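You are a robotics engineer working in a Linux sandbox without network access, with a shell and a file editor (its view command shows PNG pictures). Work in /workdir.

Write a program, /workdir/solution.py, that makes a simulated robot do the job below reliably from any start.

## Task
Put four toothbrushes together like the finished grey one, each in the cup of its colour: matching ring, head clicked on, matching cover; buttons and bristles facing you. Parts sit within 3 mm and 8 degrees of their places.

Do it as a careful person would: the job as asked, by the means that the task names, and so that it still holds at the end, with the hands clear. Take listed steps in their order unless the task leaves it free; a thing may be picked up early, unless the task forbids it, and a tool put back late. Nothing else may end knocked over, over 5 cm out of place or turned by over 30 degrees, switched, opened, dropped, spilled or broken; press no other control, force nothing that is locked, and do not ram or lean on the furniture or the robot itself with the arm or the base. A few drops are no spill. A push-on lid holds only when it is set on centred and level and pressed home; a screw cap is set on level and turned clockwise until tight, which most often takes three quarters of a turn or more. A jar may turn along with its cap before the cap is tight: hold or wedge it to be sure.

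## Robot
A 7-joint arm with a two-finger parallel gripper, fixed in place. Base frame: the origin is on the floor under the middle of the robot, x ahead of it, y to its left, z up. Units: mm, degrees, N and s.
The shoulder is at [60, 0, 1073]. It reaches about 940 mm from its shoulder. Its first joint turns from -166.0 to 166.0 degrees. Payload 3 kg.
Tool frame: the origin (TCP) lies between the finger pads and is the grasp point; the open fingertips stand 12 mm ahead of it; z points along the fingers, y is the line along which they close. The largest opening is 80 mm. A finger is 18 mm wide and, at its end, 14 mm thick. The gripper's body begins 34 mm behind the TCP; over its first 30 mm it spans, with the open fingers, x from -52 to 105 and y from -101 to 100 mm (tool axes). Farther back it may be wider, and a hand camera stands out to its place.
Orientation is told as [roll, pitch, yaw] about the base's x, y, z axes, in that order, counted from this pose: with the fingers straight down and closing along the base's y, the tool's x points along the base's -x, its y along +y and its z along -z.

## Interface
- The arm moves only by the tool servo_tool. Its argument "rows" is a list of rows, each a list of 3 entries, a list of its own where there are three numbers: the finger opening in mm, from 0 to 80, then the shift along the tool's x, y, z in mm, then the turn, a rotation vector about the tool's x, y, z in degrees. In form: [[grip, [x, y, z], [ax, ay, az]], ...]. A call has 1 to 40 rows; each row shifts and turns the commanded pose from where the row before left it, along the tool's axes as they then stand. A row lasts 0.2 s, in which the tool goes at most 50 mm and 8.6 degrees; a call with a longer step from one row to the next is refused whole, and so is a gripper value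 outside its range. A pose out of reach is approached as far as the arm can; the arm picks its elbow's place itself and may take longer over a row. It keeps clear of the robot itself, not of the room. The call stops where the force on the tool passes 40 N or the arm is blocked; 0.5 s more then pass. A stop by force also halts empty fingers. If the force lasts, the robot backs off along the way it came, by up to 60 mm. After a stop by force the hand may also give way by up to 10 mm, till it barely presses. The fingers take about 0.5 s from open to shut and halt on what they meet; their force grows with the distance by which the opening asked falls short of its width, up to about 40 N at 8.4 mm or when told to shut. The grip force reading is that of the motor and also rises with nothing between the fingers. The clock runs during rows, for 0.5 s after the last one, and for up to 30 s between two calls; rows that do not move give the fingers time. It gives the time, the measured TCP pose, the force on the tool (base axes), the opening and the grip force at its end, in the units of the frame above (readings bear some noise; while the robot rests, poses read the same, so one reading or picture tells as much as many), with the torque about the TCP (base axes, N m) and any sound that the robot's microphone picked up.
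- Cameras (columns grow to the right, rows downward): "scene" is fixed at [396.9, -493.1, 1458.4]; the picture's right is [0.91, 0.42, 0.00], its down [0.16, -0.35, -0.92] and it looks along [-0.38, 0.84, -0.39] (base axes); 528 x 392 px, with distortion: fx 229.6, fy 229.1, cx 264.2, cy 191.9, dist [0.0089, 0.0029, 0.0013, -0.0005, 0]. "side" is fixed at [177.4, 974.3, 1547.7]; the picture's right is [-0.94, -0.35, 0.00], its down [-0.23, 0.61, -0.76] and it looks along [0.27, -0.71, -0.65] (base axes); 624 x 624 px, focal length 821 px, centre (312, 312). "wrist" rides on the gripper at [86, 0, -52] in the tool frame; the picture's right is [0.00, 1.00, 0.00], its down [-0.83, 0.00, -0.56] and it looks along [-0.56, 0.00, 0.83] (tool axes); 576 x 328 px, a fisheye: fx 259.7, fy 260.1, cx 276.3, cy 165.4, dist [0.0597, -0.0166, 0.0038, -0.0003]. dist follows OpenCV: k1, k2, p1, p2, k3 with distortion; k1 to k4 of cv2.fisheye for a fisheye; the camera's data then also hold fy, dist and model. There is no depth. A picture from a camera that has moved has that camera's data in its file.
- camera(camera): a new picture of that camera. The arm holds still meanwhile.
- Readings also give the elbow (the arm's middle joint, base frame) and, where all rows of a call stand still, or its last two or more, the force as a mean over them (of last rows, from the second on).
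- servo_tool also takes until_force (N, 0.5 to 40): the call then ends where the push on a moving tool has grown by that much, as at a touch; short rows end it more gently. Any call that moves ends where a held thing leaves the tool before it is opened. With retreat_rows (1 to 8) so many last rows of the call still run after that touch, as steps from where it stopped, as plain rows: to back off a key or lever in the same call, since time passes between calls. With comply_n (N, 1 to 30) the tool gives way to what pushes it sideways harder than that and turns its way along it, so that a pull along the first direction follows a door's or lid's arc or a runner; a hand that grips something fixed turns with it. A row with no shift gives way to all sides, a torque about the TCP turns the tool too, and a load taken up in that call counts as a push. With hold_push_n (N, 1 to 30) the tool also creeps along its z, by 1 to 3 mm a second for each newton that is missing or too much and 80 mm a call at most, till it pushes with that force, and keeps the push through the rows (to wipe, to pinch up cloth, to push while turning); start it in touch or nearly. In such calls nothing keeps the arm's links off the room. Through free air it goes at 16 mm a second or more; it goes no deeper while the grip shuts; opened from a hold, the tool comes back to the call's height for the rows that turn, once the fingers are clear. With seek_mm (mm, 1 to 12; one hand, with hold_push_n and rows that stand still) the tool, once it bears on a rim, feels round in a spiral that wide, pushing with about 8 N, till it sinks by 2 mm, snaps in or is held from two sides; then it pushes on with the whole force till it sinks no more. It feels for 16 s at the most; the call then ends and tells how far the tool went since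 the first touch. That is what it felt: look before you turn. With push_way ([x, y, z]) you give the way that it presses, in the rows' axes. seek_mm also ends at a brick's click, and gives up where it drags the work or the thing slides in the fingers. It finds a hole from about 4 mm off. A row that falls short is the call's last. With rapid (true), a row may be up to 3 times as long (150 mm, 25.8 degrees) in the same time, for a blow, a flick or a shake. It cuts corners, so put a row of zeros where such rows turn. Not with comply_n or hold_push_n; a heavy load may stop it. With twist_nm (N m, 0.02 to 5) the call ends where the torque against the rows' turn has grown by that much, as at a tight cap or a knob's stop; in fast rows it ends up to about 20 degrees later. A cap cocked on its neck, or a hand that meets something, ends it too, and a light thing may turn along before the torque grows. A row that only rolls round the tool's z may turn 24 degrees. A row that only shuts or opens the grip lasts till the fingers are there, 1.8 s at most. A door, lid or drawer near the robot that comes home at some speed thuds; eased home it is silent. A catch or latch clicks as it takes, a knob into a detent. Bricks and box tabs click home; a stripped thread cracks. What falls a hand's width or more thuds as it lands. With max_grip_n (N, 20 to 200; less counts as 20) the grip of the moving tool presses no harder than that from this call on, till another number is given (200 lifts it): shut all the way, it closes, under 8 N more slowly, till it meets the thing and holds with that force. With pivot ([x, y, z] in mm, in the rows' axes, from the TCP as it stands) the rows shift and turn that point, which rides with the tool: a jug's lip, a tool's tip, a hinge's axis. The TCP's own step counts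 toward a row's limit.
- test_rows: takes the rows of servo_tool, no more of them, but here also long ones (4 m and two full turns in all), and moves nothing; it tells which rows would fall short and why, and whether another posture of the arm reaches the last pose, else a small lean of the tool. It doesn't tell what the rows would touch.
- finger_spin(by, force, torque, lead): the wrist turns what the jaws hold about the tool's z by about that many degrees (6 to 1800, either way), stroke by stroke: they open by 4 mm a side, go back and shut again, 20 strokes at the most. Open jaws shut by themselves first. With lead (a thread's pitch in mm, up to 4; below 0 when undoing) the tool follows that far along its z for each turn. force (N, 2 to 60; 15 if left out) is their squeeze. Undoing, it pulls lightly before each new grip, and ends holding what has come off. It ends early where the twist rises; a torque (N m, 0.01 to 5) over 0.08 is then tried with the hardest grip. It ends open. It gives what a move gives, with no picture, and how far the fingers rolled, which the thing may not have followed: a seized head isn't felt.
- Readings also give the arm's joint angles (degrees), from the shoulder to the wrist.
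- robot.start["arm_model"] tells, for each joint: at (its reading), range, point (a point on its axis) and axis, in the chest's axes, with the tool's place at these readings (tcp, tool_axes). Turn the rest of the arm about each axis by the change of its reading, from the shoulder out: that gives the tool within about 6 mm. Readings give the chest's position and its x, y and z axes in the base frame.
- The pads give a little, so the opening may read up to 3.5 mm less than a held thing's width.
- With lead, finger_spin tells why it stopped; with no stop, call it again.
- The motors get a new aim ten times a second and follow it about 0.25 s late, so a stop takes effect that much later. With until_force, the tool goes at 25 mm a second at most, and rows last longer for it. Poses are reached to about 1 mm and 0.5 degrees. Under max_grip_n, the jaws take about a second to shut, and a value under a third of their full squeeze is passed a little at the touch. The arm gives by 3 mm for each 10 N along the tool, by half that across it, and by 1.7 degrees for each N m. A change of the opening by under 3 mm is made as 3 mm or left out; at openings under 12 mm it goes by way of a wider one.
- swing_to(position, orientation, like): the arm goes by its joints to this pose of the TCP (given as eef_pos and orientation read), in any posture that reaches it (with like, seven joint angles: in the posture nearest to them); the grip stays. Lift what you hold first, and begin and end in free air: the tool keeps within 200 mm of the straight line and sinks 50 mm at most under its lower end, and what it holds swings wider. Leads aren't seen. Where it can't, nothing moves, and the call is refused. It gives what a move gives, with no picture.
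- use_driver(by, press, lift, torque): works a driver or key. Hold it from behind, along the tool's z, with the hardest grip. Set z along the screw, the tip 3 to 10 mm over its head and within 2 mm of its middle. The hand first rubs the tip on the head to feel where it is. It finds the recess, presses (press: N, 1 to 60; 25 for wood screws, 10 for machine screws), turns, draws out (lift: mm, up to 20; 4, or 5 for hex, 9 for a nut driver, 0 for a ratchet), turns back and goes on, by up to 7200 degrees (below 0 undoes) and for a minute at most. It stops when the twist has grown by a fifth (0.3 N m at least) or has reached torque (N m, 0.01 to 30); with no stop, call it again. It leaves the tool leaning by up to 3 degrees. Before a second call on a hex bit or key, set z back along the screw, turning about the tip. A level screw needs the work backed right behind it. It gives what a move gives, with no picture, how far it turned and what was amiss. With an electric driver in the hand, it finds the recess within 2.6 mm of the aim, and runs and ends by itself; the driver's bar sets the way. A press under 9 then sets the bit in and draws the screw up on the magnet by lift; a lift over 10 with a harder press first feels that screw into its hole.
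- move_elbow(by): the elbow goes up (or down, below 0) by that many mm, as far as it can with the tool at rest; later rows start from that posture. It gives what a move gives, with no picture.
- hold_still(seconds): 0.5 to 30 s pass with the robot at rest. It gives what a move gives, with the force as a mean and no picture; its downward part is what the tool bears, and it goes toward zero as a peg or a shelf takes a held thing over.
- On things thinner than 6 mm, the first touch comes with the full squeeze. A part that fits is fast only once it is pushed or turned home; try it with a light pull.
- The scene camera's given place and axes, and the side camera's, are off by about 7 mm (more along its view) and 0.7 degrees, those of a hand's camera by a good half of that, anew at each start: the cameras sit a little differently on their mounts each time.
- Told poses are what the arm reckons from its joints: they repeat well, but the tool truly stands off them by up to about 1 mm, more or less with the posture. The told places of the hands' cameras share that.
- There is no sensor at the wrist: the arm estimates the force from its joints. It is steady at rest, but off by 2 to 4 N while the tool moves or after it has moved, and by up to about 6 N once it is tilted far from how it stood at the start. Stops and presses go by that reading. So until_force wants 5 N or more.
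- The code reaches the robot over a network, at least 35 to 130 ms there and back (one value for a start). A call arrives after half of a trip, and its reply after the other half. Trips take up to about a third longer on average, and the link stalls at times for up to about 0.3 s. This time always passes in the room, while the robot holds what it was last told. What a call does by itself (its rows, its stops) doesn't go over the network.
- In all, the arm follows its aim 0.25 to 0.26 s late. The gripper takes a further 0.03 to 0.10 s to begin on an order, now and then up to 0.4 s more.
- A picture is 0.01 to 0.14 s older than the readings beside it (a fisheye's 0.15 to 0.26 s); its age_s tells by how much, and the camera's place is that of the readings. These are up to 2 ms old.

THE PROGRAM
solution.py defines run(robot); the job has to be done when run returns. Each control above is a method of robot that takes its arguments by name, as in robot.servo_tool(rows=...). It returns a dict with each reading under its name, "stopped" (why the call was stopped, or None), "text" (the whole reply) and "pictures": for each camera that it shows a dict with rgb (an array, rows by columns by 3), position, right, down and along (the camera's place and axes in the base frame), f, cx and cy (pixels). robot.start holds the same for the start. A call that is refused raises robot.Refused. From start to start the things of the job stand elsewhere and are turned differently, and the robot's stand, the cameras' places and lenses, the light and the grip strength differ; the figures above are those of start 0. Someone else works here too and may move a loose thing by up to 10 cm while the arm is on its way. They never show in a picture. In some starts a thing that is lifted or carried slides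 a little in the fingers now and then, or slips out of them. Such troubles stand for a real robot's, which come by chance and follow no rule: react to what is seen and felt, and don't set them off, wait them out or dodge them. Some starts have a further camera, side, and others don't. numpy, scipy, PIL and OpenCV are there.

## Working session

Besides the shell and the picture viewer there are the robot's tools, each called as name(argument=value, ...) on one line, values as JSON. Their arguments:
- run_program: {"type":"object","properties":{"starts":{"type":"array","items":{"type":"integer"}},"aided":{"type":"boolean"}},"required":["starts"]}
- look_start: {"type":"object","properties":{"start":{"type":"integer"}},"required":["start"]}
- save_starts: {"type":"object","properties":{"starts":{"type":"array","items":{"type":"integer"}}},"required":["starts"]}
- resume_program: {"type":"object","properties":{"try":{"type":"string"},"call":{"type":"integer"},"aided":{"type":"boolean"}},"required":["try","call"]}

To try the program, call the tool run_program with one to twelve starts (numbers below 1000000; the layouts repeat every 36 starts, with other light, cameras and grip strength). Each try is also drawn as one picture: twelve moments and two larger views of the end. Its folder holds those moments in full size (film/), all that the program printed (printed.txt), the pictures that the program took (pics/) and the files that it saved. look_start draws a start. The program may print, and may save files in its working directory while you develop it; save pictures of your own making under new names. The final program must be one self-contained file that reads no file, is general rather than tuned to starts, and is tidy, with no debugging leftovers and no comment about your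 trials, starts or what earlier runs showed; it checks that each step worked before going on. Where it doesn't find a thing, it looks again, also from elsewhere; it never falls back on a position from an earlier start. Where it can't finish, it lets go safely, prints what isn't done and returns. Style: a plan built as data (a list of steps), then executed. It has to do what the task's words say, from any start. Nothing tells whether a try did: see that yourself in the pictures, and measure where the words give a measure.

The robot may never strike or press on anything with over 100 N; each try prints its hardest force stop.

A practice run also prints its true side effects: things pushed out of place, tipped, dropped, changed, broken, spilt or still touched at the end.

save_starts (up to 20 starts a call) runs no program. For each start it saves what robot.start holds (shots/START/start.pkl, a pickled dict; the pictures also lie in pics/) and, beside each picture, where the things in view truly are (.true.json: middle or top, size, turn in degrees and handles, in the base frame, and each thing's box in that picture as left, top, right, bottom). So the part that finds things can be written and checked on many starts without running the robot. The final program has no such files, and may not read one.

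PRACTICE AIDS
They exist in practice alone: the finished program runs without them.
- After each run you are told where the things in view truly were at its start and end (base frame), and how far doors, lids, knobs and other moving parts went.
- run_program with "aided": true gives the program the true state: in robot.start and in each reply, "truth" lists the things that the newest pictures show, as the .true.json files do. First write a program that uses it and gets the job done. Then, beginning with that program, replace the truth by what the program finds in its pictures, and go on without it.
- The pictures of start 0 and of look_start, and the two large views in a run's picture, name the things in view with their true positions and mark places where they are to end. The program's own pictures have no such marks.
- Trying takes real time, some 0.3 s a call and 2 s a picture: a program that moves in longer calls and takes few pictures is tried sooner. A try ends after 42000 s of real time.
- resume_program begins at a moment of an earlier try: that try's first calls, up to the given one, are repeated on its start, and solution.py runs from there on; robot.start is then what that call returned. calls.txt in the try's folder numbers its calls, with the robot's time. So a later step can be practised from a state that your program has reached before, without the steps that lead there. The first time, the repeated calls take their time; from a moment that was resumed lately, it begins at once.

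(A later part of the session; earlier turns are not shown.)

run_program(starts=[3099,3100,3101,3102,3103,3104,3105,3106,3107,3108,3109,3110])

```text
start 3099: the program ran to its end; ended at 694 s after 354 calls; force stops 0; side effects: none; picture: runs/068_start3099/film.png
truly, at the start (base frame, mm): toothbrush handle middle [484.0, 508.0, 950.0], turned -45.0 degrees; marker ring middle [401.0, 421.0, 872.0], turned -150.0 degrees; bristle cover middle [306.0, 385.0, 874.0], turned 72.0 degrees; toothbrush handle middle [444.0, 547.0, 950.0], turned -45.0 degrees; marker ring middle [652.0, 371.0, 864.0], turned 60.0 degrees; bristle cover middle [407.0, 307.0, 874.0], turned -110.0 degrees; toothbrush handle middle [404.0, 587.0, 950.0], turned -45.0 degrees; marker ring middle [526.0, 211.0, 864.0], turned 101.0 degrees; bristle cover middle [349.0, 350.0, 874.0], turned -98.0 degrees; toothbrush handle middle [523.0, 468.0, 950.0], turned -45.0 degrees; marker ring middle [258.0, 500.0, 864.0], turned -176.0 degrees; bristle cover middle [292.0, 454.0, 882.0], turned 160.0 degrees; brush head middle [366.0, 548.0, 910.0], turned -45.0 degrees; brush head middle [405.0, 509.0, 910.0], turned -45.0 degrees; brush head middle [445.0, 469.0, 910.0], turned -45.0 degrees; brush head middle [485.0, 430.0, 910.0], turned -45.0 degrees
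truly, at the end (base frame, mm): toothbrush handle middle [527.0, 350.0, 958.0], turned -45.0 degrees; marker ring middle [527.0, 351.0, 1015.0], turned -121.0 degrees; bristle cover middle [524.0, 347.0, 1092.0], turned 137.0 degrees; toothbrush handle middle [562.0, 314.0, 958.0], turned -45.0 degrees; marker ring middle [562.0, 315.0, 1015.0], turned -66.0 degrees; bristle cover middle [559.0, 311.0, 1092.0], turned -43.0 degrees; toothbrush handle middle [598.0, 280.0, 958.0], turned -45.0 degrees; marker ring middle [598.0, 280.0, 1015.0], turned 132.0 degrees; bristle cover middle [595.0, 277.0, 1092.0], turned -45.0 degrees; toothbrush handle middle [633.0, 244.0, 958.0], turned -45.0 degrees; marker ring middle [634.0, 244.0, 1015.0], turned 163.0 degrees; bristle cover middle [631.0, 241.0, 1092.0], turned 135.0 degrees; brush head middle [525.0, 349.0, 1062.0], turned -45.0 degrees; brush head middle [560.0, 312.0, 1062.0], turned -45.0 degrees; brush head middle [596.0, 278.0, 1062.0], turned -45.0 degrees; brush head middle [632.0, 243.0, 1062.0], turned -45.0 degrees

start 3100: the program ran to its end; ended at 789 s after 415 calls; force stops 0; side effects: none; picture: runs/068_start3100/film.png
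truly, at the start (base frame, mm): toothbrush handle middle [440.0, 543.0, 950.0], turned -45.0 degrees; marker ring middle [468.0, 245.0, 864.0], turned 11.0 degrees; bristle cover middle [302.0, 398.0, 874.0], turned 153.0 degrees; toothbrush handle middle [401.0, 583.0, 950.0], turned -45.0 degrees; marker ring middle [394.0, 324.0, 864.0], turned -79.0 degrees; bristle cover middle [580.0, 425.0, 874.0], turned 136.0 degrees; toothbrush handle middle [362.0, 623.0, 950.0], turned -45.0 degrees; marker ring middle [320.0, 471.0, 872.0], turned -92.0 degrees; bristle cover middle [439.0, 309.0, 874.0], turned 103.0 degrees; toothbrush handle middle [480.0, 503.0, 950.0], turned -45.0 degrees; marker ring middle [223.0, 492.0, 864.0], turned 161.0 degrees; bristle cover middle [290.0, 629.0, 869.0], turned -155.0 degrees; brush head middle [323.0, 584.0, 910.0], turned -45.0 degrees; brush head middle [362.0, 544.0, 910.0], turned -45.0 degrees; brush head middle [402.0, 505.0, 910.0], turned -45.0 degrees; brush head middle [441.0, 465.0, 910.0], turned -45.0 degrees
truly, at the end (base frame, mm): toothbrush handle middle [491.0, 386.0, 958.0], turned -45.0 degrees; marker ring middle [491.0, 386.0, 1015.0], turned 41.0 degrees; bristle cover middle [487.0, 383.0, 1092.0], turned 135.0 degrees; toothbrush handle middle [527.0, 350.0, 958.0], turned -45.0 degrees; marker ring middle [527.0, 350.0, 1015.0], turned 26.0 degrees; bristle cover middle [524.0, 347.0, 1092.0], turned -44.0 degrees; toothbrush handle middle [561.0, 315.0, 958.0], turned -45.0 degrees; marker ring middle [562.0, 315.0, 1015.0], turned -66.0 degrees; bristle cover middle [559.0, 312.0, 1092.0], turned 136.0 degrees; toothbrush handle middle [597.0, 280.0, 958.0], turned -45.0 degrees; marker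 ring middle [596.0, 280.0, 1015.0], turned -176.0 degrees; bristle cover middle [595.0, 276.0, 1092.0], turned 135.0 degrees; brush head middle [489.0, 384.0, 1062.0], turned -45.0 degrees; brush head middle [525.0, 348.0, 1062.0], turned -45.0 degrees; brush head middle [560.0, 314.0, 1062.0], turned -44.0 degrees; brush head middle [595.0, 278.0, 1062.0], turned -45.0 degrees
Setback in fit on blue ring - it is not where it was

start 3101: the program ran to its end; ended at 784 s after 400 calls; force stops 0; side effects: none; picture: runs/068_start3101/film.png
truly, at the start (base frame, mm): toothbrush handle middle [552.0, 440.0, 950.0], turned -43.0 degrees; marker ring middle [462.0, 400.0, 872.0], turned 12.0 degrees; bristle cover middle [401.0, 443.0, 882.0], turned 32.0 degrees; toothbrush handle middle [511.0, 478.0, 950.0], turned -43.0 degrees; marker ring middle [397.0, 388.0, 872.0], turned -25.0 degrees; bristle cover middle [358.0, 330.0, 874.0], turned -66.0 degrees; toothbrush handle middle [470.0, 517.0, 950.0], turned -43.0 degrees; marker ring middle [519.0, 239.0, 864.0], turned -75.0 degrees; bristle cover middle [433.0, 351.0, 882.0], turned -33.0 degrees; toothbrush handle middle [593.0, 402.0, 950.0], turned -43.0 degrees; marker ring middle [562.0, 189.0, 864.0], turned 180.0 degrees; bristle cover middle [674.0, 328.0, 874.0], turned 169.0 degrees; brush head middle [433.0, 477.0, 910.0], turned -43.0 degrees; brush head middle [474.0, 439.0, 910.0], turned -43.0 degrees; brush head middle [515.0, 400.0, 910.0], turned -43.0 degrees; brush head middle [556.0, 362.0, 910.0], turned -43.0 degrees
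truly, at the end (base frame, mm): toothbrush handle middle [597.0, 279.0, 958.0], turned -45.0 degrees; marker ring middle [597.0, 280.0, 1015.0], turned 19.0 degrees; bristle cover middle [595.0, 276.0, 1092.0], turned 133.0 degrees; toothbrush handle middle [633.0, 244.0, 958.0], turned -45.0 degrees; marker ring middle [634.0, 245.0, 1015.0], turned -95.0 degrees; bristle cover middle [631.0, 241.0, 1092.0], turned -45.0 degrees; toothbrush handle middle [668.0, 209.0, 958.0], turned -46.0 degrees; marker ring middle [668.0, 208.0, 1015.0], turned -61.0 degrees; bristle cover middle [665.0, 206.0, 1092.0], turned 136.0 degrees; toothbrush handle middle [703.0, 174.0, 958.0], turned -43.0 degrees; marker ring middle [704.0, 174.0, 1015.0], turned 141.0 degrees; bristle cover middle [700.0, 170.0, 1092.0], turned 135.0 degrees; brush head middle [595.0, 277.0, 1062.0], turned -45.0 degrees; brush head middle [632.0, 243.0, 1062.0], turned -45.0 degrees; brush head middle [666.0, 207.0, 1062.0], turned -45.0 degrees; brush head middle [701.0, 172.0, 1062.0], turned -45.0 degrees
Setback in fit on teal ring - it is not where it was

start 3102: the program ran to its end; ended at 755 s after 389 calls; force stops 0; side effects: none; picture: runs/068_start3102/film.png
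truly, at the start (base frame, mm): toothbrush handle middle [609.0, 506.0, 950.0], turned -45.0 degrees; marker ring middle [445.0, 385.0, 864.0], turned -85.0 degrees; bristle cover middle [605.0, 312.0, 874.0], turned 148.0 degrees; toothbrush handle middle [569.0, 545.0, 950.0], turned -45.0 degrees; marker ring middle [716.0, 417.0, 864.0], turned 54.0 degrees; bristle cover middle [461.0, 441.0, 882.0], turned -14.0 degrees; toothbrush handle middle [529.0, 585.0, 950.0], turned -45.0 degrees; marker ring middle [582.0, 273.0, 864.0], turned 66.0 degrees; bristle cover middle [653.0, 221.0, 874.0], turned 138.0 degrees; toothbrush handle middle [648.0, 466.0, 950.0], turned -45.0 degrees; marker ring middle [498.0, 350.0, 864.0], turned -2.0 degrees; bristle cover middle [394.0, 455.0, 874.0], turned -65.0 degrees; brush head middle [491.0, 546.0, 910.0], turned -45.0 degrees; brush head middle [530.0, 507.0, 910.0], turned -45.0 degrees; brush head middle [570.0, 467.0, 910.0], turned -45.0 degrees; brush head middle [610.0, 428.0, 910.0], turned -45.0 degrees
truly, at the end (base frame, mm): toothbrush handle middle [668.0, 350.0, 958.0], turned -46.0 degrees; marker ring middle [668.0, 349.0, 1015.0], turned -41.0 degrees; bristle cover middle [664.0, 347.0, 1092.0], turned 133.0 degrees; toothbrush handle middle [703.0, 315.0, 958.0], turned -44.0 degrees; marker ring middle [704.0, 315.0, 1015.0], turned -96.0 degrees; bristle cover middle [700.0, 312.0, 1092.0], turned 132.0 degrees; toothbrush handle middle [739.0, 280.0, 958.0], turned -45.0 degrees; marker ring middle [739.0, 281.0, 1015.0], turned 23.0 degrees; bristle cover middle [736.0, 277.0, 1092.0], turned 135.0 degrees; toothbrush handle middle [775.0, 245.0, 958.0], turned -44.0 degrees; marker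 ring middle [774.0, 245.0, 1015.0], turned -56.0 degrees; bristle cover middle [772.0, 242.0, 1092.0], turned 135.0 degrees; brush head middle [666.0, 348.0, 1062.0], turned -45.0 degrees; brush head middle [701.0, 314.0, 1062.0], turned -45.0 degrees; brush head middle [738.0, 278.0, 1062.0], turned -45.0 degrees; brush head middle [773.0, 243.0, 1062.0], turned -45.0 degrees
Setback in fit on pink cover - it is not where it was

start 3103: the program ran to its end; ended at 666 s after 354 calls; force stops 1, the hardest at 40 N; side effects: none; picture: runs/068_start3103/film.png
truly, at the start (base frame, mm): toothbrush handle middle [502.0, 627.0, 950.0], turned -42.0 degrees; marker ring middle [298.0, 539.0, 864.0], turned 84.0 degrees; bristle cover middle [404.0, 436.0, 874.0], turned -38.0 degrees; toothbrush handle middle [460.0, 664.0, 950.0], turned -42.0 degrees; marker ring middle [486.0, 419.0, 864.0], turned 4.0 degrees; bristle cover middle [428.0, 473.0, 882.0], turned 136.0 degrees; toothbrush handle middle [418.0, 702.0, 950.0], turned -42.0 degrees; marker ring middle [455.0, 377.0, 864.0], turned 105.0 degrees; bristle cover middle [370.0, 459.0, 874.0], turned 51.0 degrees; toothbrush handle middle [543.0, 590.0, 950.0], turned -42.0 degrees; marker ring middle [325.0, 507.0, 864.0], turned 115.0 degrees; bristle cover middle [595.0, 545.0, 874.0], turned 12.0 degrees; brush head middle [382.0, 661.0, 910.0], turned -42.0 degrees; brush head middle [424.0, 624.0, 910.0], turned -42.0 degrees; brush head middle [465.0, 586.0, 910.0], turned -42.0 degrees; brush head middle [507.0, 549.0, 910.0], turned -42.0 degrees
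truly, at the end (base frame, mm): toothbrush handle middle [562.0, 456.0, 958.0], turned -45.0 degrees; marker ring middle [562.0, 457.0, 1015.0], turned 123.0 degrees; bristle cover middle [560.0, 453.0, 1092.0], turned -45.0 degrees; toothbrush handle middle [598.0, 421.0, 958.0], turned -45.0 degrees; marker ring middle [598.0, 421.0, 1015.0], turned 93.0 degrees; bristle cover middle [595.0, 418.0, 1092.0], turned 135.0 degrees; toothbrush handle middle [633.0, 385.0, 958.0], turned -45.0 degrees; marker ring middle [633.0, 385.0, 1015.0], turned 135.0 degrees; bristle cover middle [629.0, 382.0, 1092.0], turned -45.0 degrees; toothbrush handle middle [668.0, 350.0, 958.0], turned -44.0 degrees; marker ring middle [668.0, 350.0, 1015.0], turned 102.0 degrees; bristle cover middle [664.0, 347.0, 1092.0], turned 137.0 degrees; brush head middle [560.0, 455.0, 1062.0], turned -45.0 degrees; brush head middle [596.0, 419.0, 1062.0], turned -45.0 degrees; brush head middle [631.0, 383.0, 1062.0], turned -45.0 degrees; brush head middle [666.0, 348.0, 1062.0], turned -45.0 degrees

start 3104: the program ran to its end; ended at 789 s after 412 calls; force stops 0; side effects: none; picture: runs/068_start3104/film.png
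truly, at the start (base frame, mm): toothbrush handle middle [467.0, 576.0, 950.0], turned -45.0 degrees; marker ring middle [259.0, 562.0, 872.0], turned -87.0 degrees; bristle cover middle [337.0, 550.0, 882.0], turned -102.0 degrees; toothbrush handle middle [428.0, 616.0, 950.0], turned -45.0 degrees; marker ring middle [472.0, 312.0, 864.0], turned 103.0 degrees; bristle cover middle [597.0, 505.0, 874.0], turned 21.0 degrees; toothbrush handle middle [388.0, 656.0, 950.0], turned -45.0 degrees; marker ring middle [330.0, 492.0, 872.0], turned 118.0 degrees; bristle cover middle [479.0, 451.0, 869.0], turned -4.0 degrees; toothbrush handle middle [507.0, 537.0, 950.0], turned -45.0 degrees; marker ring middle [452.0, 357.0, 864.0], turned -149.0 degrees; bristle cover middle [303.0, 626.0, 874.0], turned 140.0 degrees; brush head middle [349.0, 617.0, 910.0], turned -45.0 degrees; brush head middle [389.0, 578.0, 910.0], turned -45.0 degrees; brush head middle [429.0, 538.0, 910.0], turned -45.0 degrees; brush head middle [468.0, 498.0, 910.0], turned -45.0 degrees
truly, at the end (base frame, mm): toothbrush handle middle [527.0, 421.0, 958.0], turned -44.0 degrees; marker ring middle [527.0, 421.0, 1015.0], turned -87.0 degrees; bristle cover middle [525.0, 418.0, 1092.0], turned -46.0 degrees; toothbrush handle middle [562.0, 385.0, 958.0], turned -45.0 degrees; marker ring middle [563.0, 385.0, 1015.0], turned 126.0 degrees; bristle cover middle [559.0, 382.0, 1092.0], turned 135.0 degrees; toothbrush handle middle [597.0, 350.0, 958.0], turned -46.0 degrees; marker ring middle [598.0, 350.0, 1015.0], turned 103.0 degrees; bristle cover middle [594.0, 347.0, 1092.0], turned -45.0 degrees; toothbrush handle middle [633.0, 315.0, 958.0], turned -44.0 degrees;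 marker ring middle [633.0, 314.0, 1015.0], turned 136.0 degrees; bristle cover middle [631.0, 311.0, 1092.0], turned 136.0 degrees; brush head middle [525.0, 419.0, 1062.0], turned -45.0 degrees; brush head middle [560.0, 383.0, 1062.0], turned -45.0 degrees; brush head middle [595.0, 348.0, 1062.0], turned -45.0 degrees; brush head middle [631.0, 313.0, 1062.0], turned -45.0 degrees

start 3105: the program ran to its end; ended at 1336 s after 732 calls; force stops 0; side effects: none; picture: runs/068_start3105/film.png
truly, at the start (base frame, mm): toothbrush handle middle [432.0, 541.0, 950.0], turned -45.0 degrees; marker ring middle [495.0, 468.0, 864.0], turned 142.0 degrees; bristle cover middle [246.0, 570.0, 874.0], turned -64.0 degrees; toothbrush handle middle [392.0, 581.0, 950.0], turned -45.0 degrees; marker ring middle [403.0, 433.0, 872.0], turned -73.0 degrees; bristle cover middle [465.0, 281.0, 874.0], turned 109.0 degrees; toothbrush handle middle [353.0, 620.0, 950.0], turned -45.0 degrees; marker ring middle [296.0, 399.0, 864.0], turned 3.0 degrees; bristle cover middle [567.0, 412.0, 874.0], turned 116.0 degrees; toothbrush handle middle [472.0, 501.0, 950.0], turned -45.0 degrees; marker ring middle [240.0, 446.0, 864.0], turned 17.0 degrees; bristle cover middle [416.0, 305.0, 874.0], turned 116.0 degrees; brush head middle [314.0, 582.0, 910.0], turned -45.0 degrees; brush head middle [354.0, 542.0, 910.0], turned -45.0 degrees; brush head middle [394.0, 502.0, 910.0], turned -45.0 degrees; brush head middle [433.0, 463.0, 910.0], turned -45.0 degrees
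truly, at the end (base frame, mm): toothbrush handle middle [491.0, 386.0, 958.0], turned -42.0 degrees; marker ring middle [491.0, 386.0, 1015.0], turned 22.0 degrees; bristle cover middle [488.0, 383.0, 1092.0], turned -43.0 degrees; toothbrush handle middle [526.0, 350.0, 958.0], turned -45.0 degrees; marker ring middle [526.0, 350.0, 1015.0], turned 63.0 degrees; bristle cover middle [523.0, 347.0, 1092.0], turned 133.0 degrees; toothbrush handle middle [562.0, 314.0, 958.0], turned -45.0 degrees; marker ring middle [561.0, 314.0, 1015.0], turned 48.0 degrees; bristle cover middle [559.0, 311.0, 1092.0], turned 134.0 degrees; toothbrush handle middle [598.0, 279.0, 958.0], turned -45.0 degrees; marker ring middle [598.0, 280.0, 1015.0], turned 62.0 degrees; bristle cover middle [595.0, 276.0, 1092.0], turned 136.0 degrees; brush head middle [489.0, 384.0, 1062.0], turned -45.0 degrees; brush head middle [525.0, 348.0, 1062.0], turned -45.0 degrees; brush head middle [560.0, 312.0, 1062.0], turned -45.0 degrees; brush head middle [596.0, 277.0, 1062.0], turned -45.0 degrees
Setback in fit on pink handle - the arm fell short (stopped in row 8: the held thing left the tool; the commanded pose is now the measured one)
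Setback in fit on white head - it is not where it was
Setback in fit on white head - it is not where it was
Setback in fit on white head - it is not where it was
Setback in fit on white head - it is not where it was
Setback in set aside pink handle - the arm fell short (stopped in row 5: the held thing left the tool; the commanded pose is now the measured one)

start 3106: the program ran to its end; ended at 947 s after 501 calls; force stops 0; side effects: none; picture: runs/068_start3106/film.png
truly, at the start (base frame, mm): toothbrush handle middle [503.0, 541.0, 950.0], turned -45.0 degrees; marker ring middle [681.0, 405.0, 864.0], turned 20.0 degrees; bristle cover middle [400.0, 436.0, 882.0], turned 134.0 degrees; toothbrush handle middle [463.0, 581.0, 950.0], turned -45.0 degrees; marker ring middle [426.0, 325.0, 864.0], turned 30.0 degrees; bristle cover middle [359.0, 526.0, 882.0], turned 50.0 degrees; toothbrush handle middle [424.0, 620.0, 950.0], turned -45.0 degrees; marker ring middle [456.0, 438.0, 872.0], turned -166.0 degrees; bristle cover middle [495.0, 421.0, 882.0], turned 30.0 degrees; toothbrush handle middle [542.0, 501.0, 950.0], turned -45.0 degrees; marker ring middle [268.0, 496.0, 864.0], turned 116.0 degrees; bristle cover middle [483.0, 320.0, 874.0], turned 41.0 degrees; brush head middle [385.0, 582.0, 910.0], turned -45.0 degrees; brush head middle [425.0, 542.0, 910.0], turned -45.0 degrees; brush head middle [464.0, 502.0, 910.0], turned -45.0 degrees; brush head middle [504.0, 463.0, 910.0], turned -45.0 degrees
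truly, at the end (base frame, mm): toothbrush handle middle [562.0, 385.0, 958.0], turned -49.0 degrees; marker ring middle [562.0, 385.0, 1015.0], turned 41.0 degrees; bristle cover middle [560.0, 381.0, 1092.0], turned 135.0 degrees; toothbrush handle middle [598.0, 350.0, 958.0], turned -43.0 degrees; marker ring middle [597.0, 350.0, 1015.0], turned 74.0 degrees; bristle cover middle [595.0, 347.0, 1092.0], turned 136.0 degrees; toothbrush handle middle [632.0, 314.0, 958.0], turned -45.0 degrees; marker ring middle [633.0, 315.0, 1015.0], turned 133.0 degrees; bristle cover middle [630.0, 311.0, 1092.0], turned 134.0 degrees; toothbrush handle middle [668.0, 280.0, 958.0], turned -45.0 degrees; marker ring middle [669.0, 280.0, 1015.0], turned 147.0 degrees; bristle cover middle [666.0, 276.0, 1092.0], turned 135.0 degrees; brush head middle [596.0, 348.0, 1062.0], turned -45.0 degrees; brush head middle [560.0, 383.0, 1062.0], turned -45.0 degrees; brush head middle [631.0, 312.0, 1062.0], turned -45.0 degrees; brush head middle [666.0, 278.0, 1062.0], turned -45.0 degrees
Setback in fit on pink handle - it slid in the fingers
Setback in fit on white head - the arm fell short (stopped in row 9: the held thing left the tool; the commanded pose is now the measured one)

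start 3107: the program ran to its end; ended at 1489 s after 789 calls; force stops 0; side effects: none; picture: runs/068_start3107/film.png
truly, at the start (base frame, mm): toothbrush handle middle [467.0, 506.0, 950.0], turned -45.0 degrees; marker ring middle [361.0, 477.0, 872.0], turned 161.0 degrees; bristle cover middle [347.0, 357.0, 878.0], turned -84.0 degrees; toothbrush handle middle [428.0, 545.0, 950.0], turned -45.0 degrees; marker ring middle [317.0, 402.0, 869.0], turned -26.0 degrees; bristle cover middle [316.0, 513.0, 882.0], turned -45.0 degrees; toothbrush handle middle [388.0, 585.0, 950.0], turned -45.0 degrees; marker ring middle [455.0, 238.0, 864.0], turned 85.0 degrees; bristle cover middle [431.0, 319.0, 870.0], turned -150.0 degrees; toothbrush handle middle [507.0, 466.0, 950.0], turned -45.0 degrees; marker ring middle [407.0, 423.0, 872.0], turned -108.0 degrees; bristle cover middle [570.0, 422.0, 874.0], turned -15.0 degrees; brush head middle [349.0, 546.0, 910.0], turned -45.0 degrees; brush head middle [389.0, 507.0, 910.0], turned -45.0 degrees; brush head middle [429.0, 467.0, 910.0], turned -45.0 degrees; brush head middle [468.0, 428.0, 910.0], turned -45.0 degrees
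truly, at the end (base frame, mm): toothbrush handle middle [527.0, 350.0, 958.0], turned -45.0 degrees; marker ring middle [527.0, 351.0, 1015.0], turned 11.0 degrees; bristle cover middle [523.0, 348.0, 1092.0], turned -45.0 degrees; toothbrush handle middle [562.0, 315.0, 958.0], turned -45.0 degrees; marker ring middle [562.0, 314.0, 1015.0], turned 17.0 degrees; bristle cover middle [560.0, 311.0, 1092.0], turned 136.0 degrees; toothbrush handle middle [598.0, 280.0, 958.0], turned -43.0 degrees; marker ring middle [598.0, 280.0, 1015.0], turned 115.0 degrees; bristle cover middle [595.0, 277.0, 1092.0], turned -45.0 degrees; toothbrush handle middle [633.0, 244.0, 958.0], turned -44.0 degrees; marker ring middle [633.0, 244.0, 1015.0], turned -152.0 degrees; bristle cover middle [630.0, 240.0, 1092.0], turned -45.0 degrees; brush head middle [560.0, 313.0, 1062.0], turned -44.0 degrees; brush head middle [525.0, 349.0, 1062.0], turned -45.0 degrees; brush head middle [596.0, 278.0, 1062.0], turned -45.0 degrees; brush head middle [631.0, 242.0, 1062.0], turned -45.0 degrees
Setback in fit on yellow handle - the arm fell short (stopped in row 6: the held thing left the tool; the commanded pose is now the measured one)
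Setback in set aside yellow handle - something is in the way of the fingers
Setback in set aside yellow handle - something is in the way of the fingers
Setback in set aside yellow handle - the fingers closed to 0 mm

start 3108: the program ran to its end; ended at 834 s after 453 calls; force stops 0; side effects: none; picture: runs/068_start3108/film.png
truly, at the start (base frame, mm): toothbrush handle middle [432.0, 470.0, 950.0], turned -45.0 degrees; marker ring middle [586.0, 368.0, 864.0], turned 72.0 degrees; bristle cover middle [247.0, 366.0, 874.0], turned -176.0 degrees; toothbrush handle middle [392.0, 510.0, 950.0], turned -45.0 degrees; marker ring middle [462.0, 226.0, 864.0], turned -107.0 degrees; bristle cover middle [397.0, 238.0, 874.0], turned -47.0 degrees; toothbrush handle middle [353.0, 549.0, 950.0], turned -45.0 degrees; marker ring middle [534.0, 382.0, 864.0], turned 38.0 degrees; bristle cover middle [355.0, 407.0, 882.0], turned 19.0 degrees; toothbrush handle middle [472.0, 431.0, 950.0], turned -45.0 degrees; marker ring middle [322.0, 367.0, 872.0], turned 76.0 degrees; bristle cover middle [205.0, 431.0, 874.0], turned 103.0 degrees; brush head middle [314.0, 511.0, 910.0], turned -45.0 degrees; brush head middle [354.0, 471.0, 910.0], turned -45.0 degrees; brush head middle [394.0, 432.0, 910.0], turned -45.0 degrees; brush head middle [433.0, 392.0, 910.0], turned -45.0 degrees
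truly, at the end (base frame, mm): toothbrush handle middle [492.0, 314.0, 958.0], turned -46.0 degrees; marker ring middle [492.0, 315.0, 1015.0], turned 70.0 degrees; bristle cover middle [489.0, 311.0, 1092.0], turned -45.0 degrees; toothbrush handle middle [526.0, 279.0, 958.0], turned -47.0 degrees; marker ring middle [527.0, 280.0, 1015.0], turned -76.0 degrees; bristle cover middle [523.0, 276.0, 1092.0], turned -44.0 degrees; toothbrush handle middle [562.0, 244.0, 958.0], turned -45.0 degrees; marker ring middle [563.0, 244.0, 1015.0], turned -10.0 degrees; bristle cover middle [560.0, 241.0, 1092.0], turned -44.0 degrees; toothbrush handle middle [598.0, 208.0, 958.0], turned -45.0 degrees; marker ring middle [598.0, 208.0, 1015.0], turned 40.0 degrees; bristle cover middle [595.0, 205.0, 1092.0], turned -45.0 degrees; brush head middle [490.0, 313.0, 1062.0], turned -45.0 degrees; brush head middle [524.0, 278.0, 1062.0], turned -45.0 degrees; brush head middle [560.0, 242.0, 1062.0], turned -45.0 degrees; brush head middle [596.0, 206.0, 1062.0], turned -45.0 degrees
Setback in fit on blue ring - it is not where it was
Setback in fit on blue cover - the arm fell short (stopped in row 5: the held thing left the tool; the commanded pose is now the measured one)

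start 3109: the program ran to its end; ended at 748 s after 371 calls; force stops 0; side effects: none; picture: runs/068_start3109/film.png
truly, at the start (base frame, mm): toothbrush handle middle [504.0, 485.0, 950.0], turned -44.0 degrees; marker ring middle [380.0, 377.0, 872.0], turned -179.0 degrees; bristle cover middle [441.0, 333.0, 882.0], turned 27.0 degrees; toothbrush handle middle [463.0, 524.0, 950.0], turned -44.0 degrees; marker ring middle [302.0, 400.0, 864.0], turned 128.0 degrees; bristle cover middle [405.0, 299.0, 874.0], turned -42.0 degrees; toothbrush handle middle [423.0, 562.0, 950.0], turned -44.0 degrees; marker ring middle [545.0, 383.0, 864.0], turned -47.0 degrees; bristle cover middle [468.0, 278.0, 874.0], turned 17.0 degrees; toothbrush handle middle [544.0, 446.0, 950.0], turned -44.0 degrees; marker ring middle [543.0, 222.0, 864.0], turned 156.0 degrees; bristle cover middle [623.0, 365.0, 874.0], turned 129.0 degrees; brush head middle [385.0, 523.0, 910.0], turned -44.0 degrees; brush head middle [426.0, 484.0, 910.0], turned -44.0 degrees; brush head middle [466.0, 445.0, 910.0], turned -44.0 degrees; brush head middle [507.0, 407.0, 910.0], turned -44.0 degrees
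truly, at the end (base frame, mm): toothbrush handle middle [562.0, 315.0, 958.0], turned -45.0 degrees; marker ring middle [563.0, 315.0, 1015.0], turned -151.0 degrees; bristle cover middle [560.0, 311.0, 1092.0], turned 137.0 degrees; toothbrush handle middle [597.0, 279.0, 958.0], turned -46.0 degrees; marker ring middle [598.0, 279.0, 1015.0], turned 171.0 degrees; bristle cover middle [594.0, 276.0, 1092.0], turned -44.0 degrees; toothbrush handle middle [633.0, 244.0, 958.0], turned -46.0 degrees; marker ring middle [634.0, 244.0, 1015.0], turned -78.0 degrees; bristle cover middle [631.0, 241.0, 1092.0], turned 135.0 degrees; toothbrush handle middle [668.0, 208.0, 958.0], turned -45.0 degrees; marker ring middle [668.0, 209.0, 1015.0], turned 94.0 degrees; bristle cover middle [665.0, 205.0, 1092.0], turned 135.0 degrees; brush head middle [561.0, 313.0, 1062.0], turned -45.0 degrees; brush head middle [595.0, 277.0, 1062.0], turned -45.0 degrees; brush head middle [631.0, 242.0, 1062.0], turned -45.0 degrees; brush head middle [666.0, 206.0, 1062.0], turned -45.0 degrees

start 3110: the program ran to its end; ended at 728 s after 369 calls; force stops 0; side effects: none; picture: runs/068_start3110/film.png
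truly, at the start (base frame, mm): toothbrush handle middle [573.0, 541.0, 950.0], turned -45.0 degrees; marker ring middle [388.0, 570.0, 864.0], turned -120.0 degrees; bristle cover middle [720.0, 429.0, 874.0], turned -156.0 degrees; toothbrush handle middle [534.0, 581.0, 950.0], turned -45.0 degrees; marker ring middle [555.0, 317.0, 864.0], turned 157.0 degrees; bristle cover middle [532.0, 444.0, 882.0], turned -65.0 degrees; toothbrush handle middle [494.0, 620.0, 950.0], turned -45.0 degrees; marker ring middle [424.0, 453.0, 872.0], turned -16.0 degrees; bristle cover middle [600.0, 310.0, 874.0], turned 138.0 degrees; toothbrush handle middle [613.0, 501.0, 950.0], turned -45.0 degrees; marker ring middle [323.0, 501.0, 864.0], turned -69.0 degrees; bristle cover middle [782.0, 389.0, 874.0], turned 165.0 degrees; brush head middle [456.0, 582.0, 910.0], turned -45.0 degrees; brush head middle [495.0, 542.0, 910.0], turned -45.0 degrees; brush head middle [535.0, 502.0, 910.0], turned -45.0 degrees; brush head middle [575.0, 463.0, 910.0], turned -45.0 degrees
truly, at the end (base frame, mm): toothbrush handle middle [633.0, 385.0, 958.0], turned -45.0 degrees; marker ring middle [632.0, 386.0, 1015.0], turned -164.0 degrees; bristle cover middle [629.0, 382.0, 1092.0], turned 135.0 degrees; toothbrush handle middle [668.0, 350.0, 958.0], turned -44.0 degrees; marker ring middle [667.0, 349.0, 1015.0], turned -128.0 degrees; bristle cover middle [664.0, 347.0, 1092.0], turned -45.0 degrees; toothbrush handle middle [703.0, 314.0, 958.0], turned -45.0 degrees; marker ring middle [703.0, 315.0, 1015.0], turned -46.0 degrees; bristle cover middle [701.0, 310.0, 1092.0], turned 135.0 degrees; toothbrush handle middle [739.0, 279.0, 958.0], turned -45.0 degrees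; marker ring middle [739.0, 279.0, 1015.0], turned -26.0 degrees; bristle cover middle [735.0, 277.0, 1092.0], turned -48.0 degrees; brush head middle [631.0, 383.0, 1062.0], turned -45.0 degrees; brush head middle [666.0, 348.0, 1062.0], turned -45.0 degrees; brush head middle [701.0, 312.0, 1062.0], turned -45.0 degrees; brush head middle [737.0, 278.0, 1062.0], turned -45.0 degrees
```

```bash
cd /workdir; cmp solution.py runs/068_start3110/solution.py && echo "solution.py is the one that ran"; grep -c "Not done" runs/068*/printed.txt; grep "Not done" runs/063*/printed.txt; ls runs/068_start3105/film runs/068_start3099/film; grep -nE "open\(|pickle|truth|# dev|# final|/workdir|^import|^from" solution.py; grep -n "print(" solution.py
```

```text
solution.py is the one that ran
runs/068_start3099/printed.txt:0
runs/068_start3100/printed.txt:0
runs/068_start3101/printed.txt:0
runs/068_start3102/printed.txt:0
runs/068_start3103/printed.txt:0
runs/068_start3104/printed.txt:0
runs/068_start3105/printed.txt:0
runs/068_start3106/printed.txt:0
runs/068_start3107/printed.txt:0
runs/068_start3108/printed.txt:0
runs/068_start3109/printed.txt:0
runs/068_start3110/printed.txt:0
runs/063_start3092/printed.txt:Not done: the yellow brush lacks its cover.
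runs/063_start3095/printed.txt:Not done: the blue brush lacks its cover.
runs/068_start3099/film:
00_0s.png
01_26s.png
02_51s.png
03_108s.png
04_145s.png
05_187s.png
06_241s.png
07_308s.png
08_383s.png
09_475s.png
10_590s.png
11_694s.png

runs/068_start3105/film:
00_0s.png
01_40s.png
02_104s.png
03_157s.png
04_220s.png
05_310s.png
06_436s.png
07_606s.png
08_840s.png
09_984s.png
10_1153s.png
11_1336s.png
8:import itertools
9:from collections import Counter, namedtuple
10:from contextlib import suppress
11:from copy import copy
12:from dataclasses import dataclass, replace
13:from functools import partial
15:import cv2
16:import numpy as np
17:from numpy.linalg import inv, norm
18:from scipy import ndimage, optimize
19:from scipy.spatial.transform import Rotation
1813:            print("Setback in", action.__name__.replace("_", " "), *arguments[:1], "-", trouble)
1821:        print("Not done: the parts were not found.")
1830:        print(f"Not done: {fault}.")
```

View /workdir/runs/068_start3105/film.png

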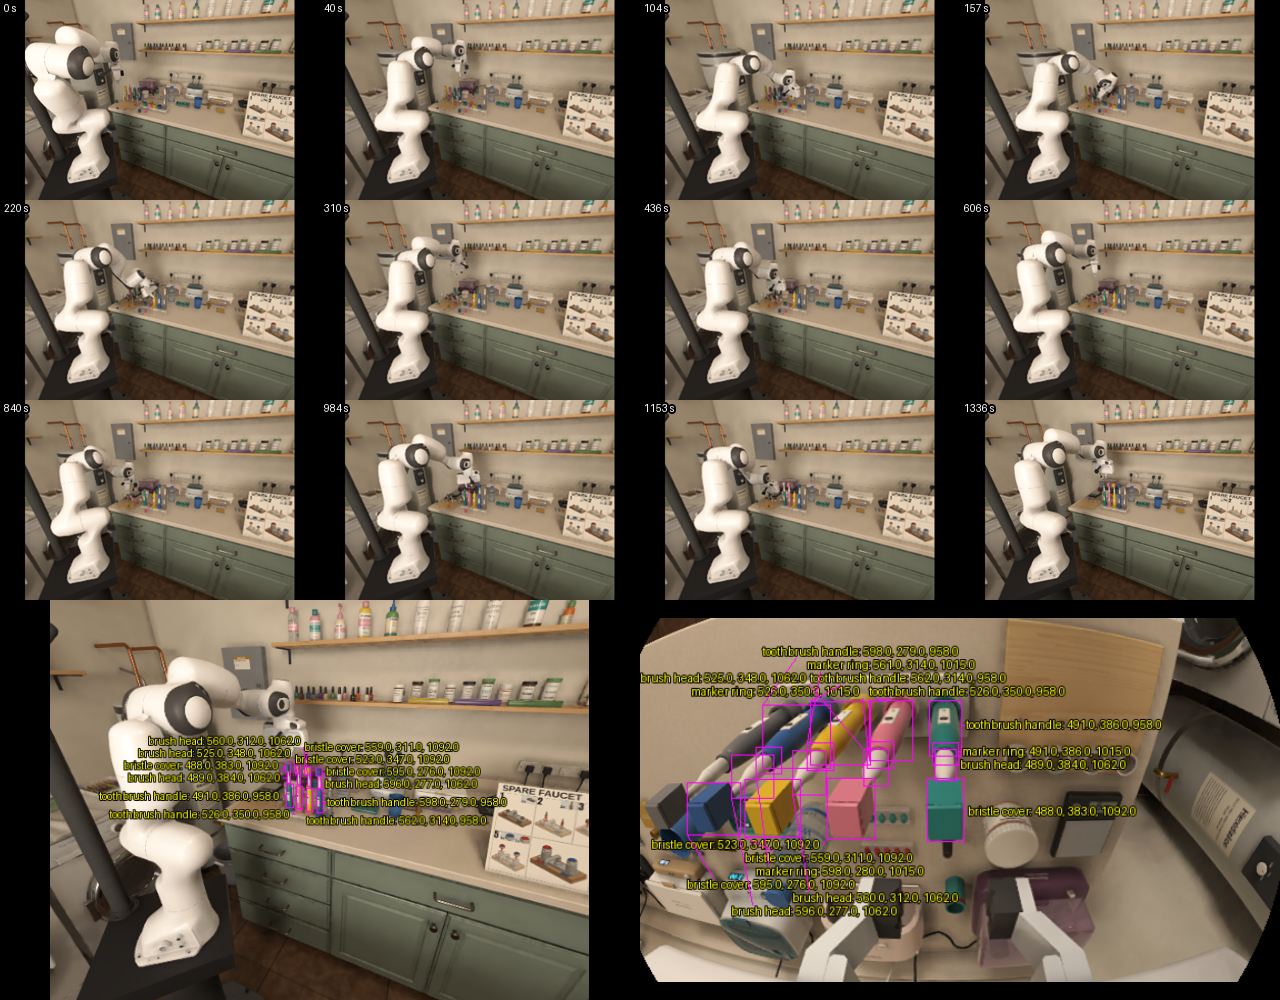

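```bash
cd /workdir && python - <<'EOF'
import glob,cv2,numpy as np
ims=[]
for r in sorted(glob.glob('runs/068_*')):
    p=sorted(glob.glob(r+'/pics/*_wrist.png'),key=lambda p:int(p.split('/')[-1].split('_')[0]))[-2]
    im=cv2.imread(p); cv2.putText(im,r[-4:],(30,40),0,1,(0,255,255),2); ims.append(im)
cv2.imwrite('v/end068.png',np.vstack([np.hstack(ims[i:i+3]) for i in range(0,12,3)]))
EOF
grep -c "left the tool\|slipped out" runs/063*/printed.txt runs/068*/printed.txt | grep -v ":0"; cat runs/063*/printed.txt | cut -c1-110
```

```text
runs/063_start3087/printed.txt:1
runs/063_start3092/printed.txt:1
runs/063_start3095/printed.txt:3
runs/068_start3105/printed.txt:2
runs/068_start3106/printed.txt:1
runs/068_start3107/printed.txt:1
runs/068_start3108/printed.txt:1
Setback in set aside blue cover - the fingers closed to 0 mm
Setback in fit on teal ring - the arm fell short (stopped in row 11: the held thing left the tool; the command
Setback in set aside pink cover - something is in the way of the fingers
Setback in set aside blue cover - something is in the way of the fingers
Setback in fit on pink handle - the arm fell short (out of reach)
Setback in set aside yellow cover - it is not where it was
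Setback in fit on yellow cover - the arm fell short (stopped in row 8: the held thing left the tool; the comma
Not done: the yellow brush lacks its cover.
Setback in fit on teal handle - it slid in the fingers
Setback in fit on pink cover - it is not where it was
Setback in fit on blue handle - it slid in the fingers
Setback in fit on teal handle - it slid in the fingers
Setback in fit on blue cover - the arm fell short (stopped in row 6: the held thing left the tool; the command
Setback in fit on white head - the arm fell short (stopped in row 9: the held thing left the tool; the command
Setback in set aside white head - it slipped out of the fingers
Setback in fit on white head - it is not where it was
Setback in set aside white head - it is not where it was
Not done: the blue brush lacks its cover.
Setback in fit on pink cover - it does not go on
```

View /workdir/v/end068.png

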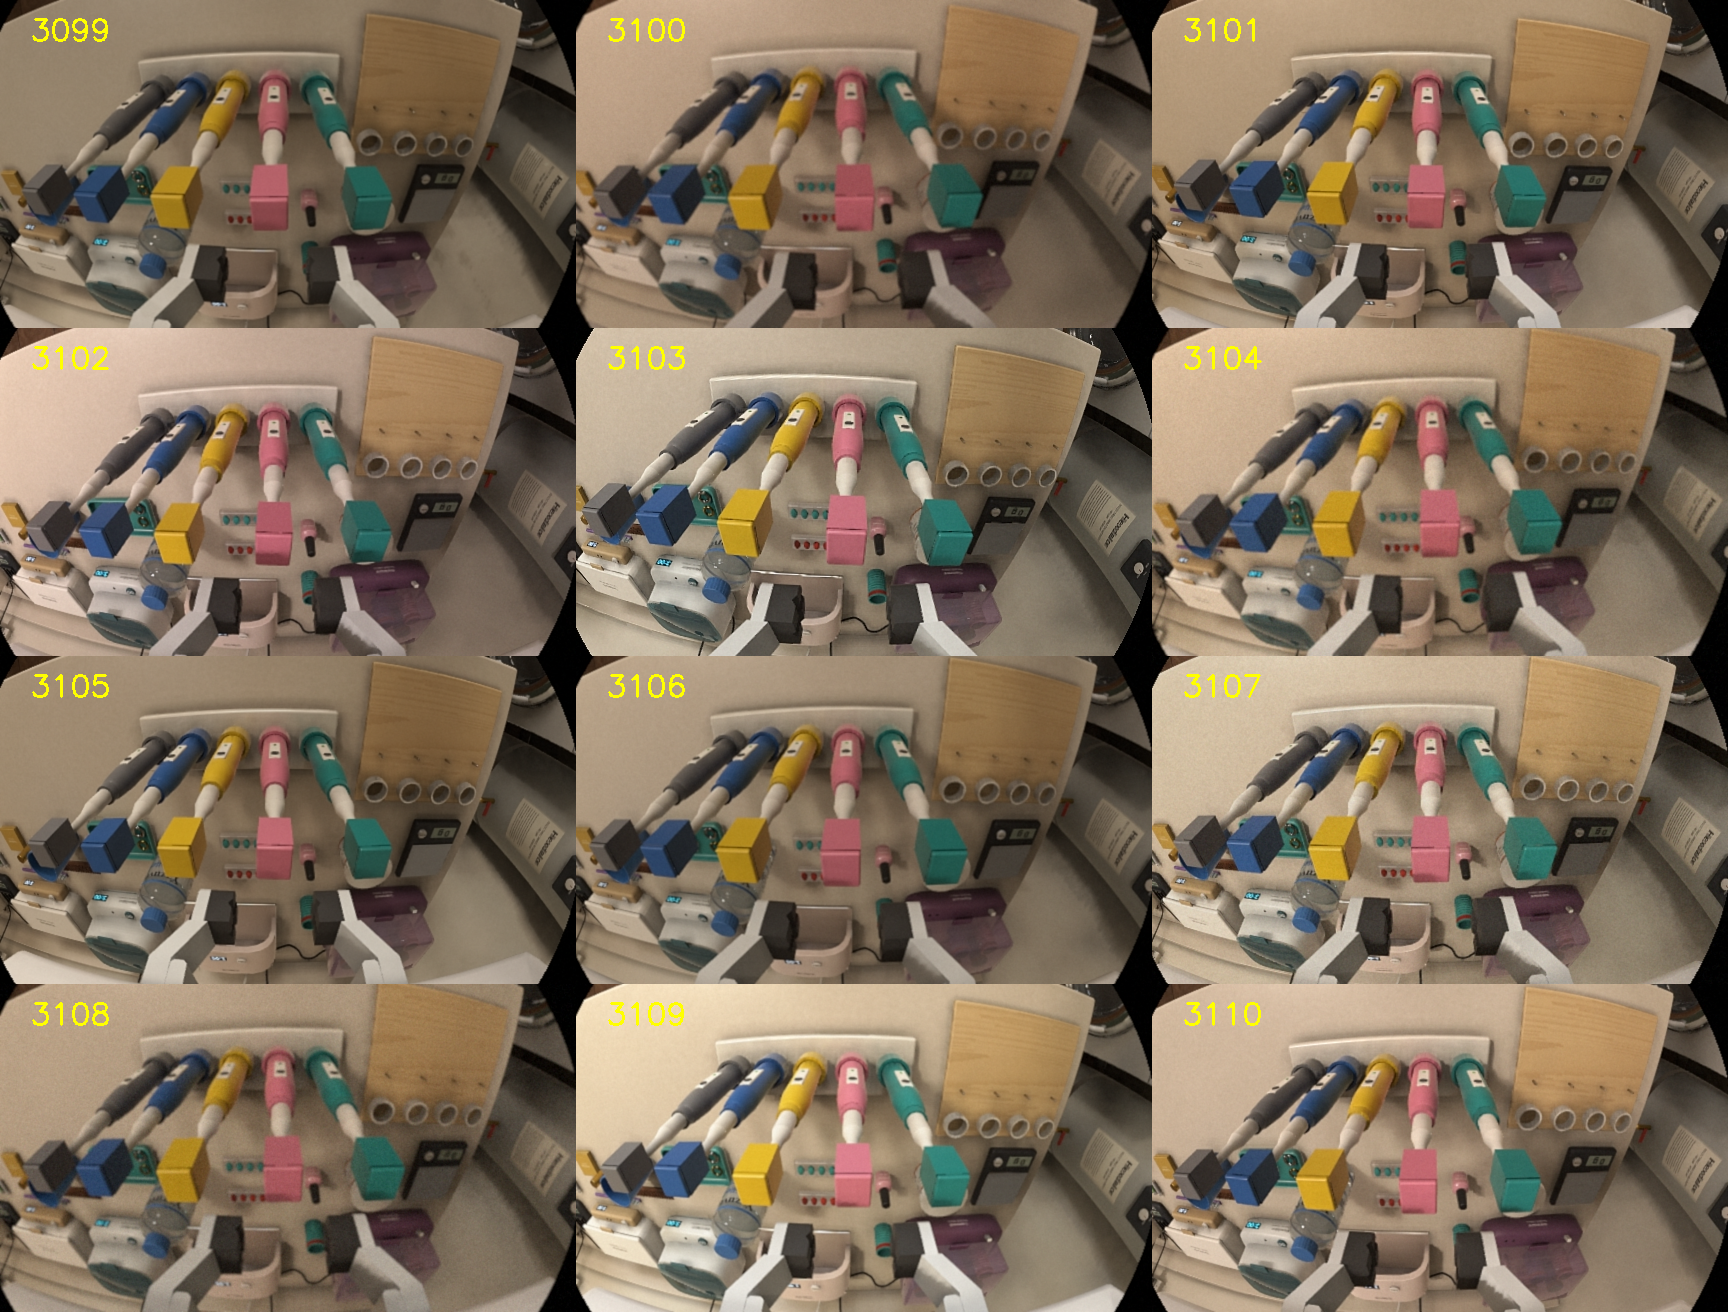

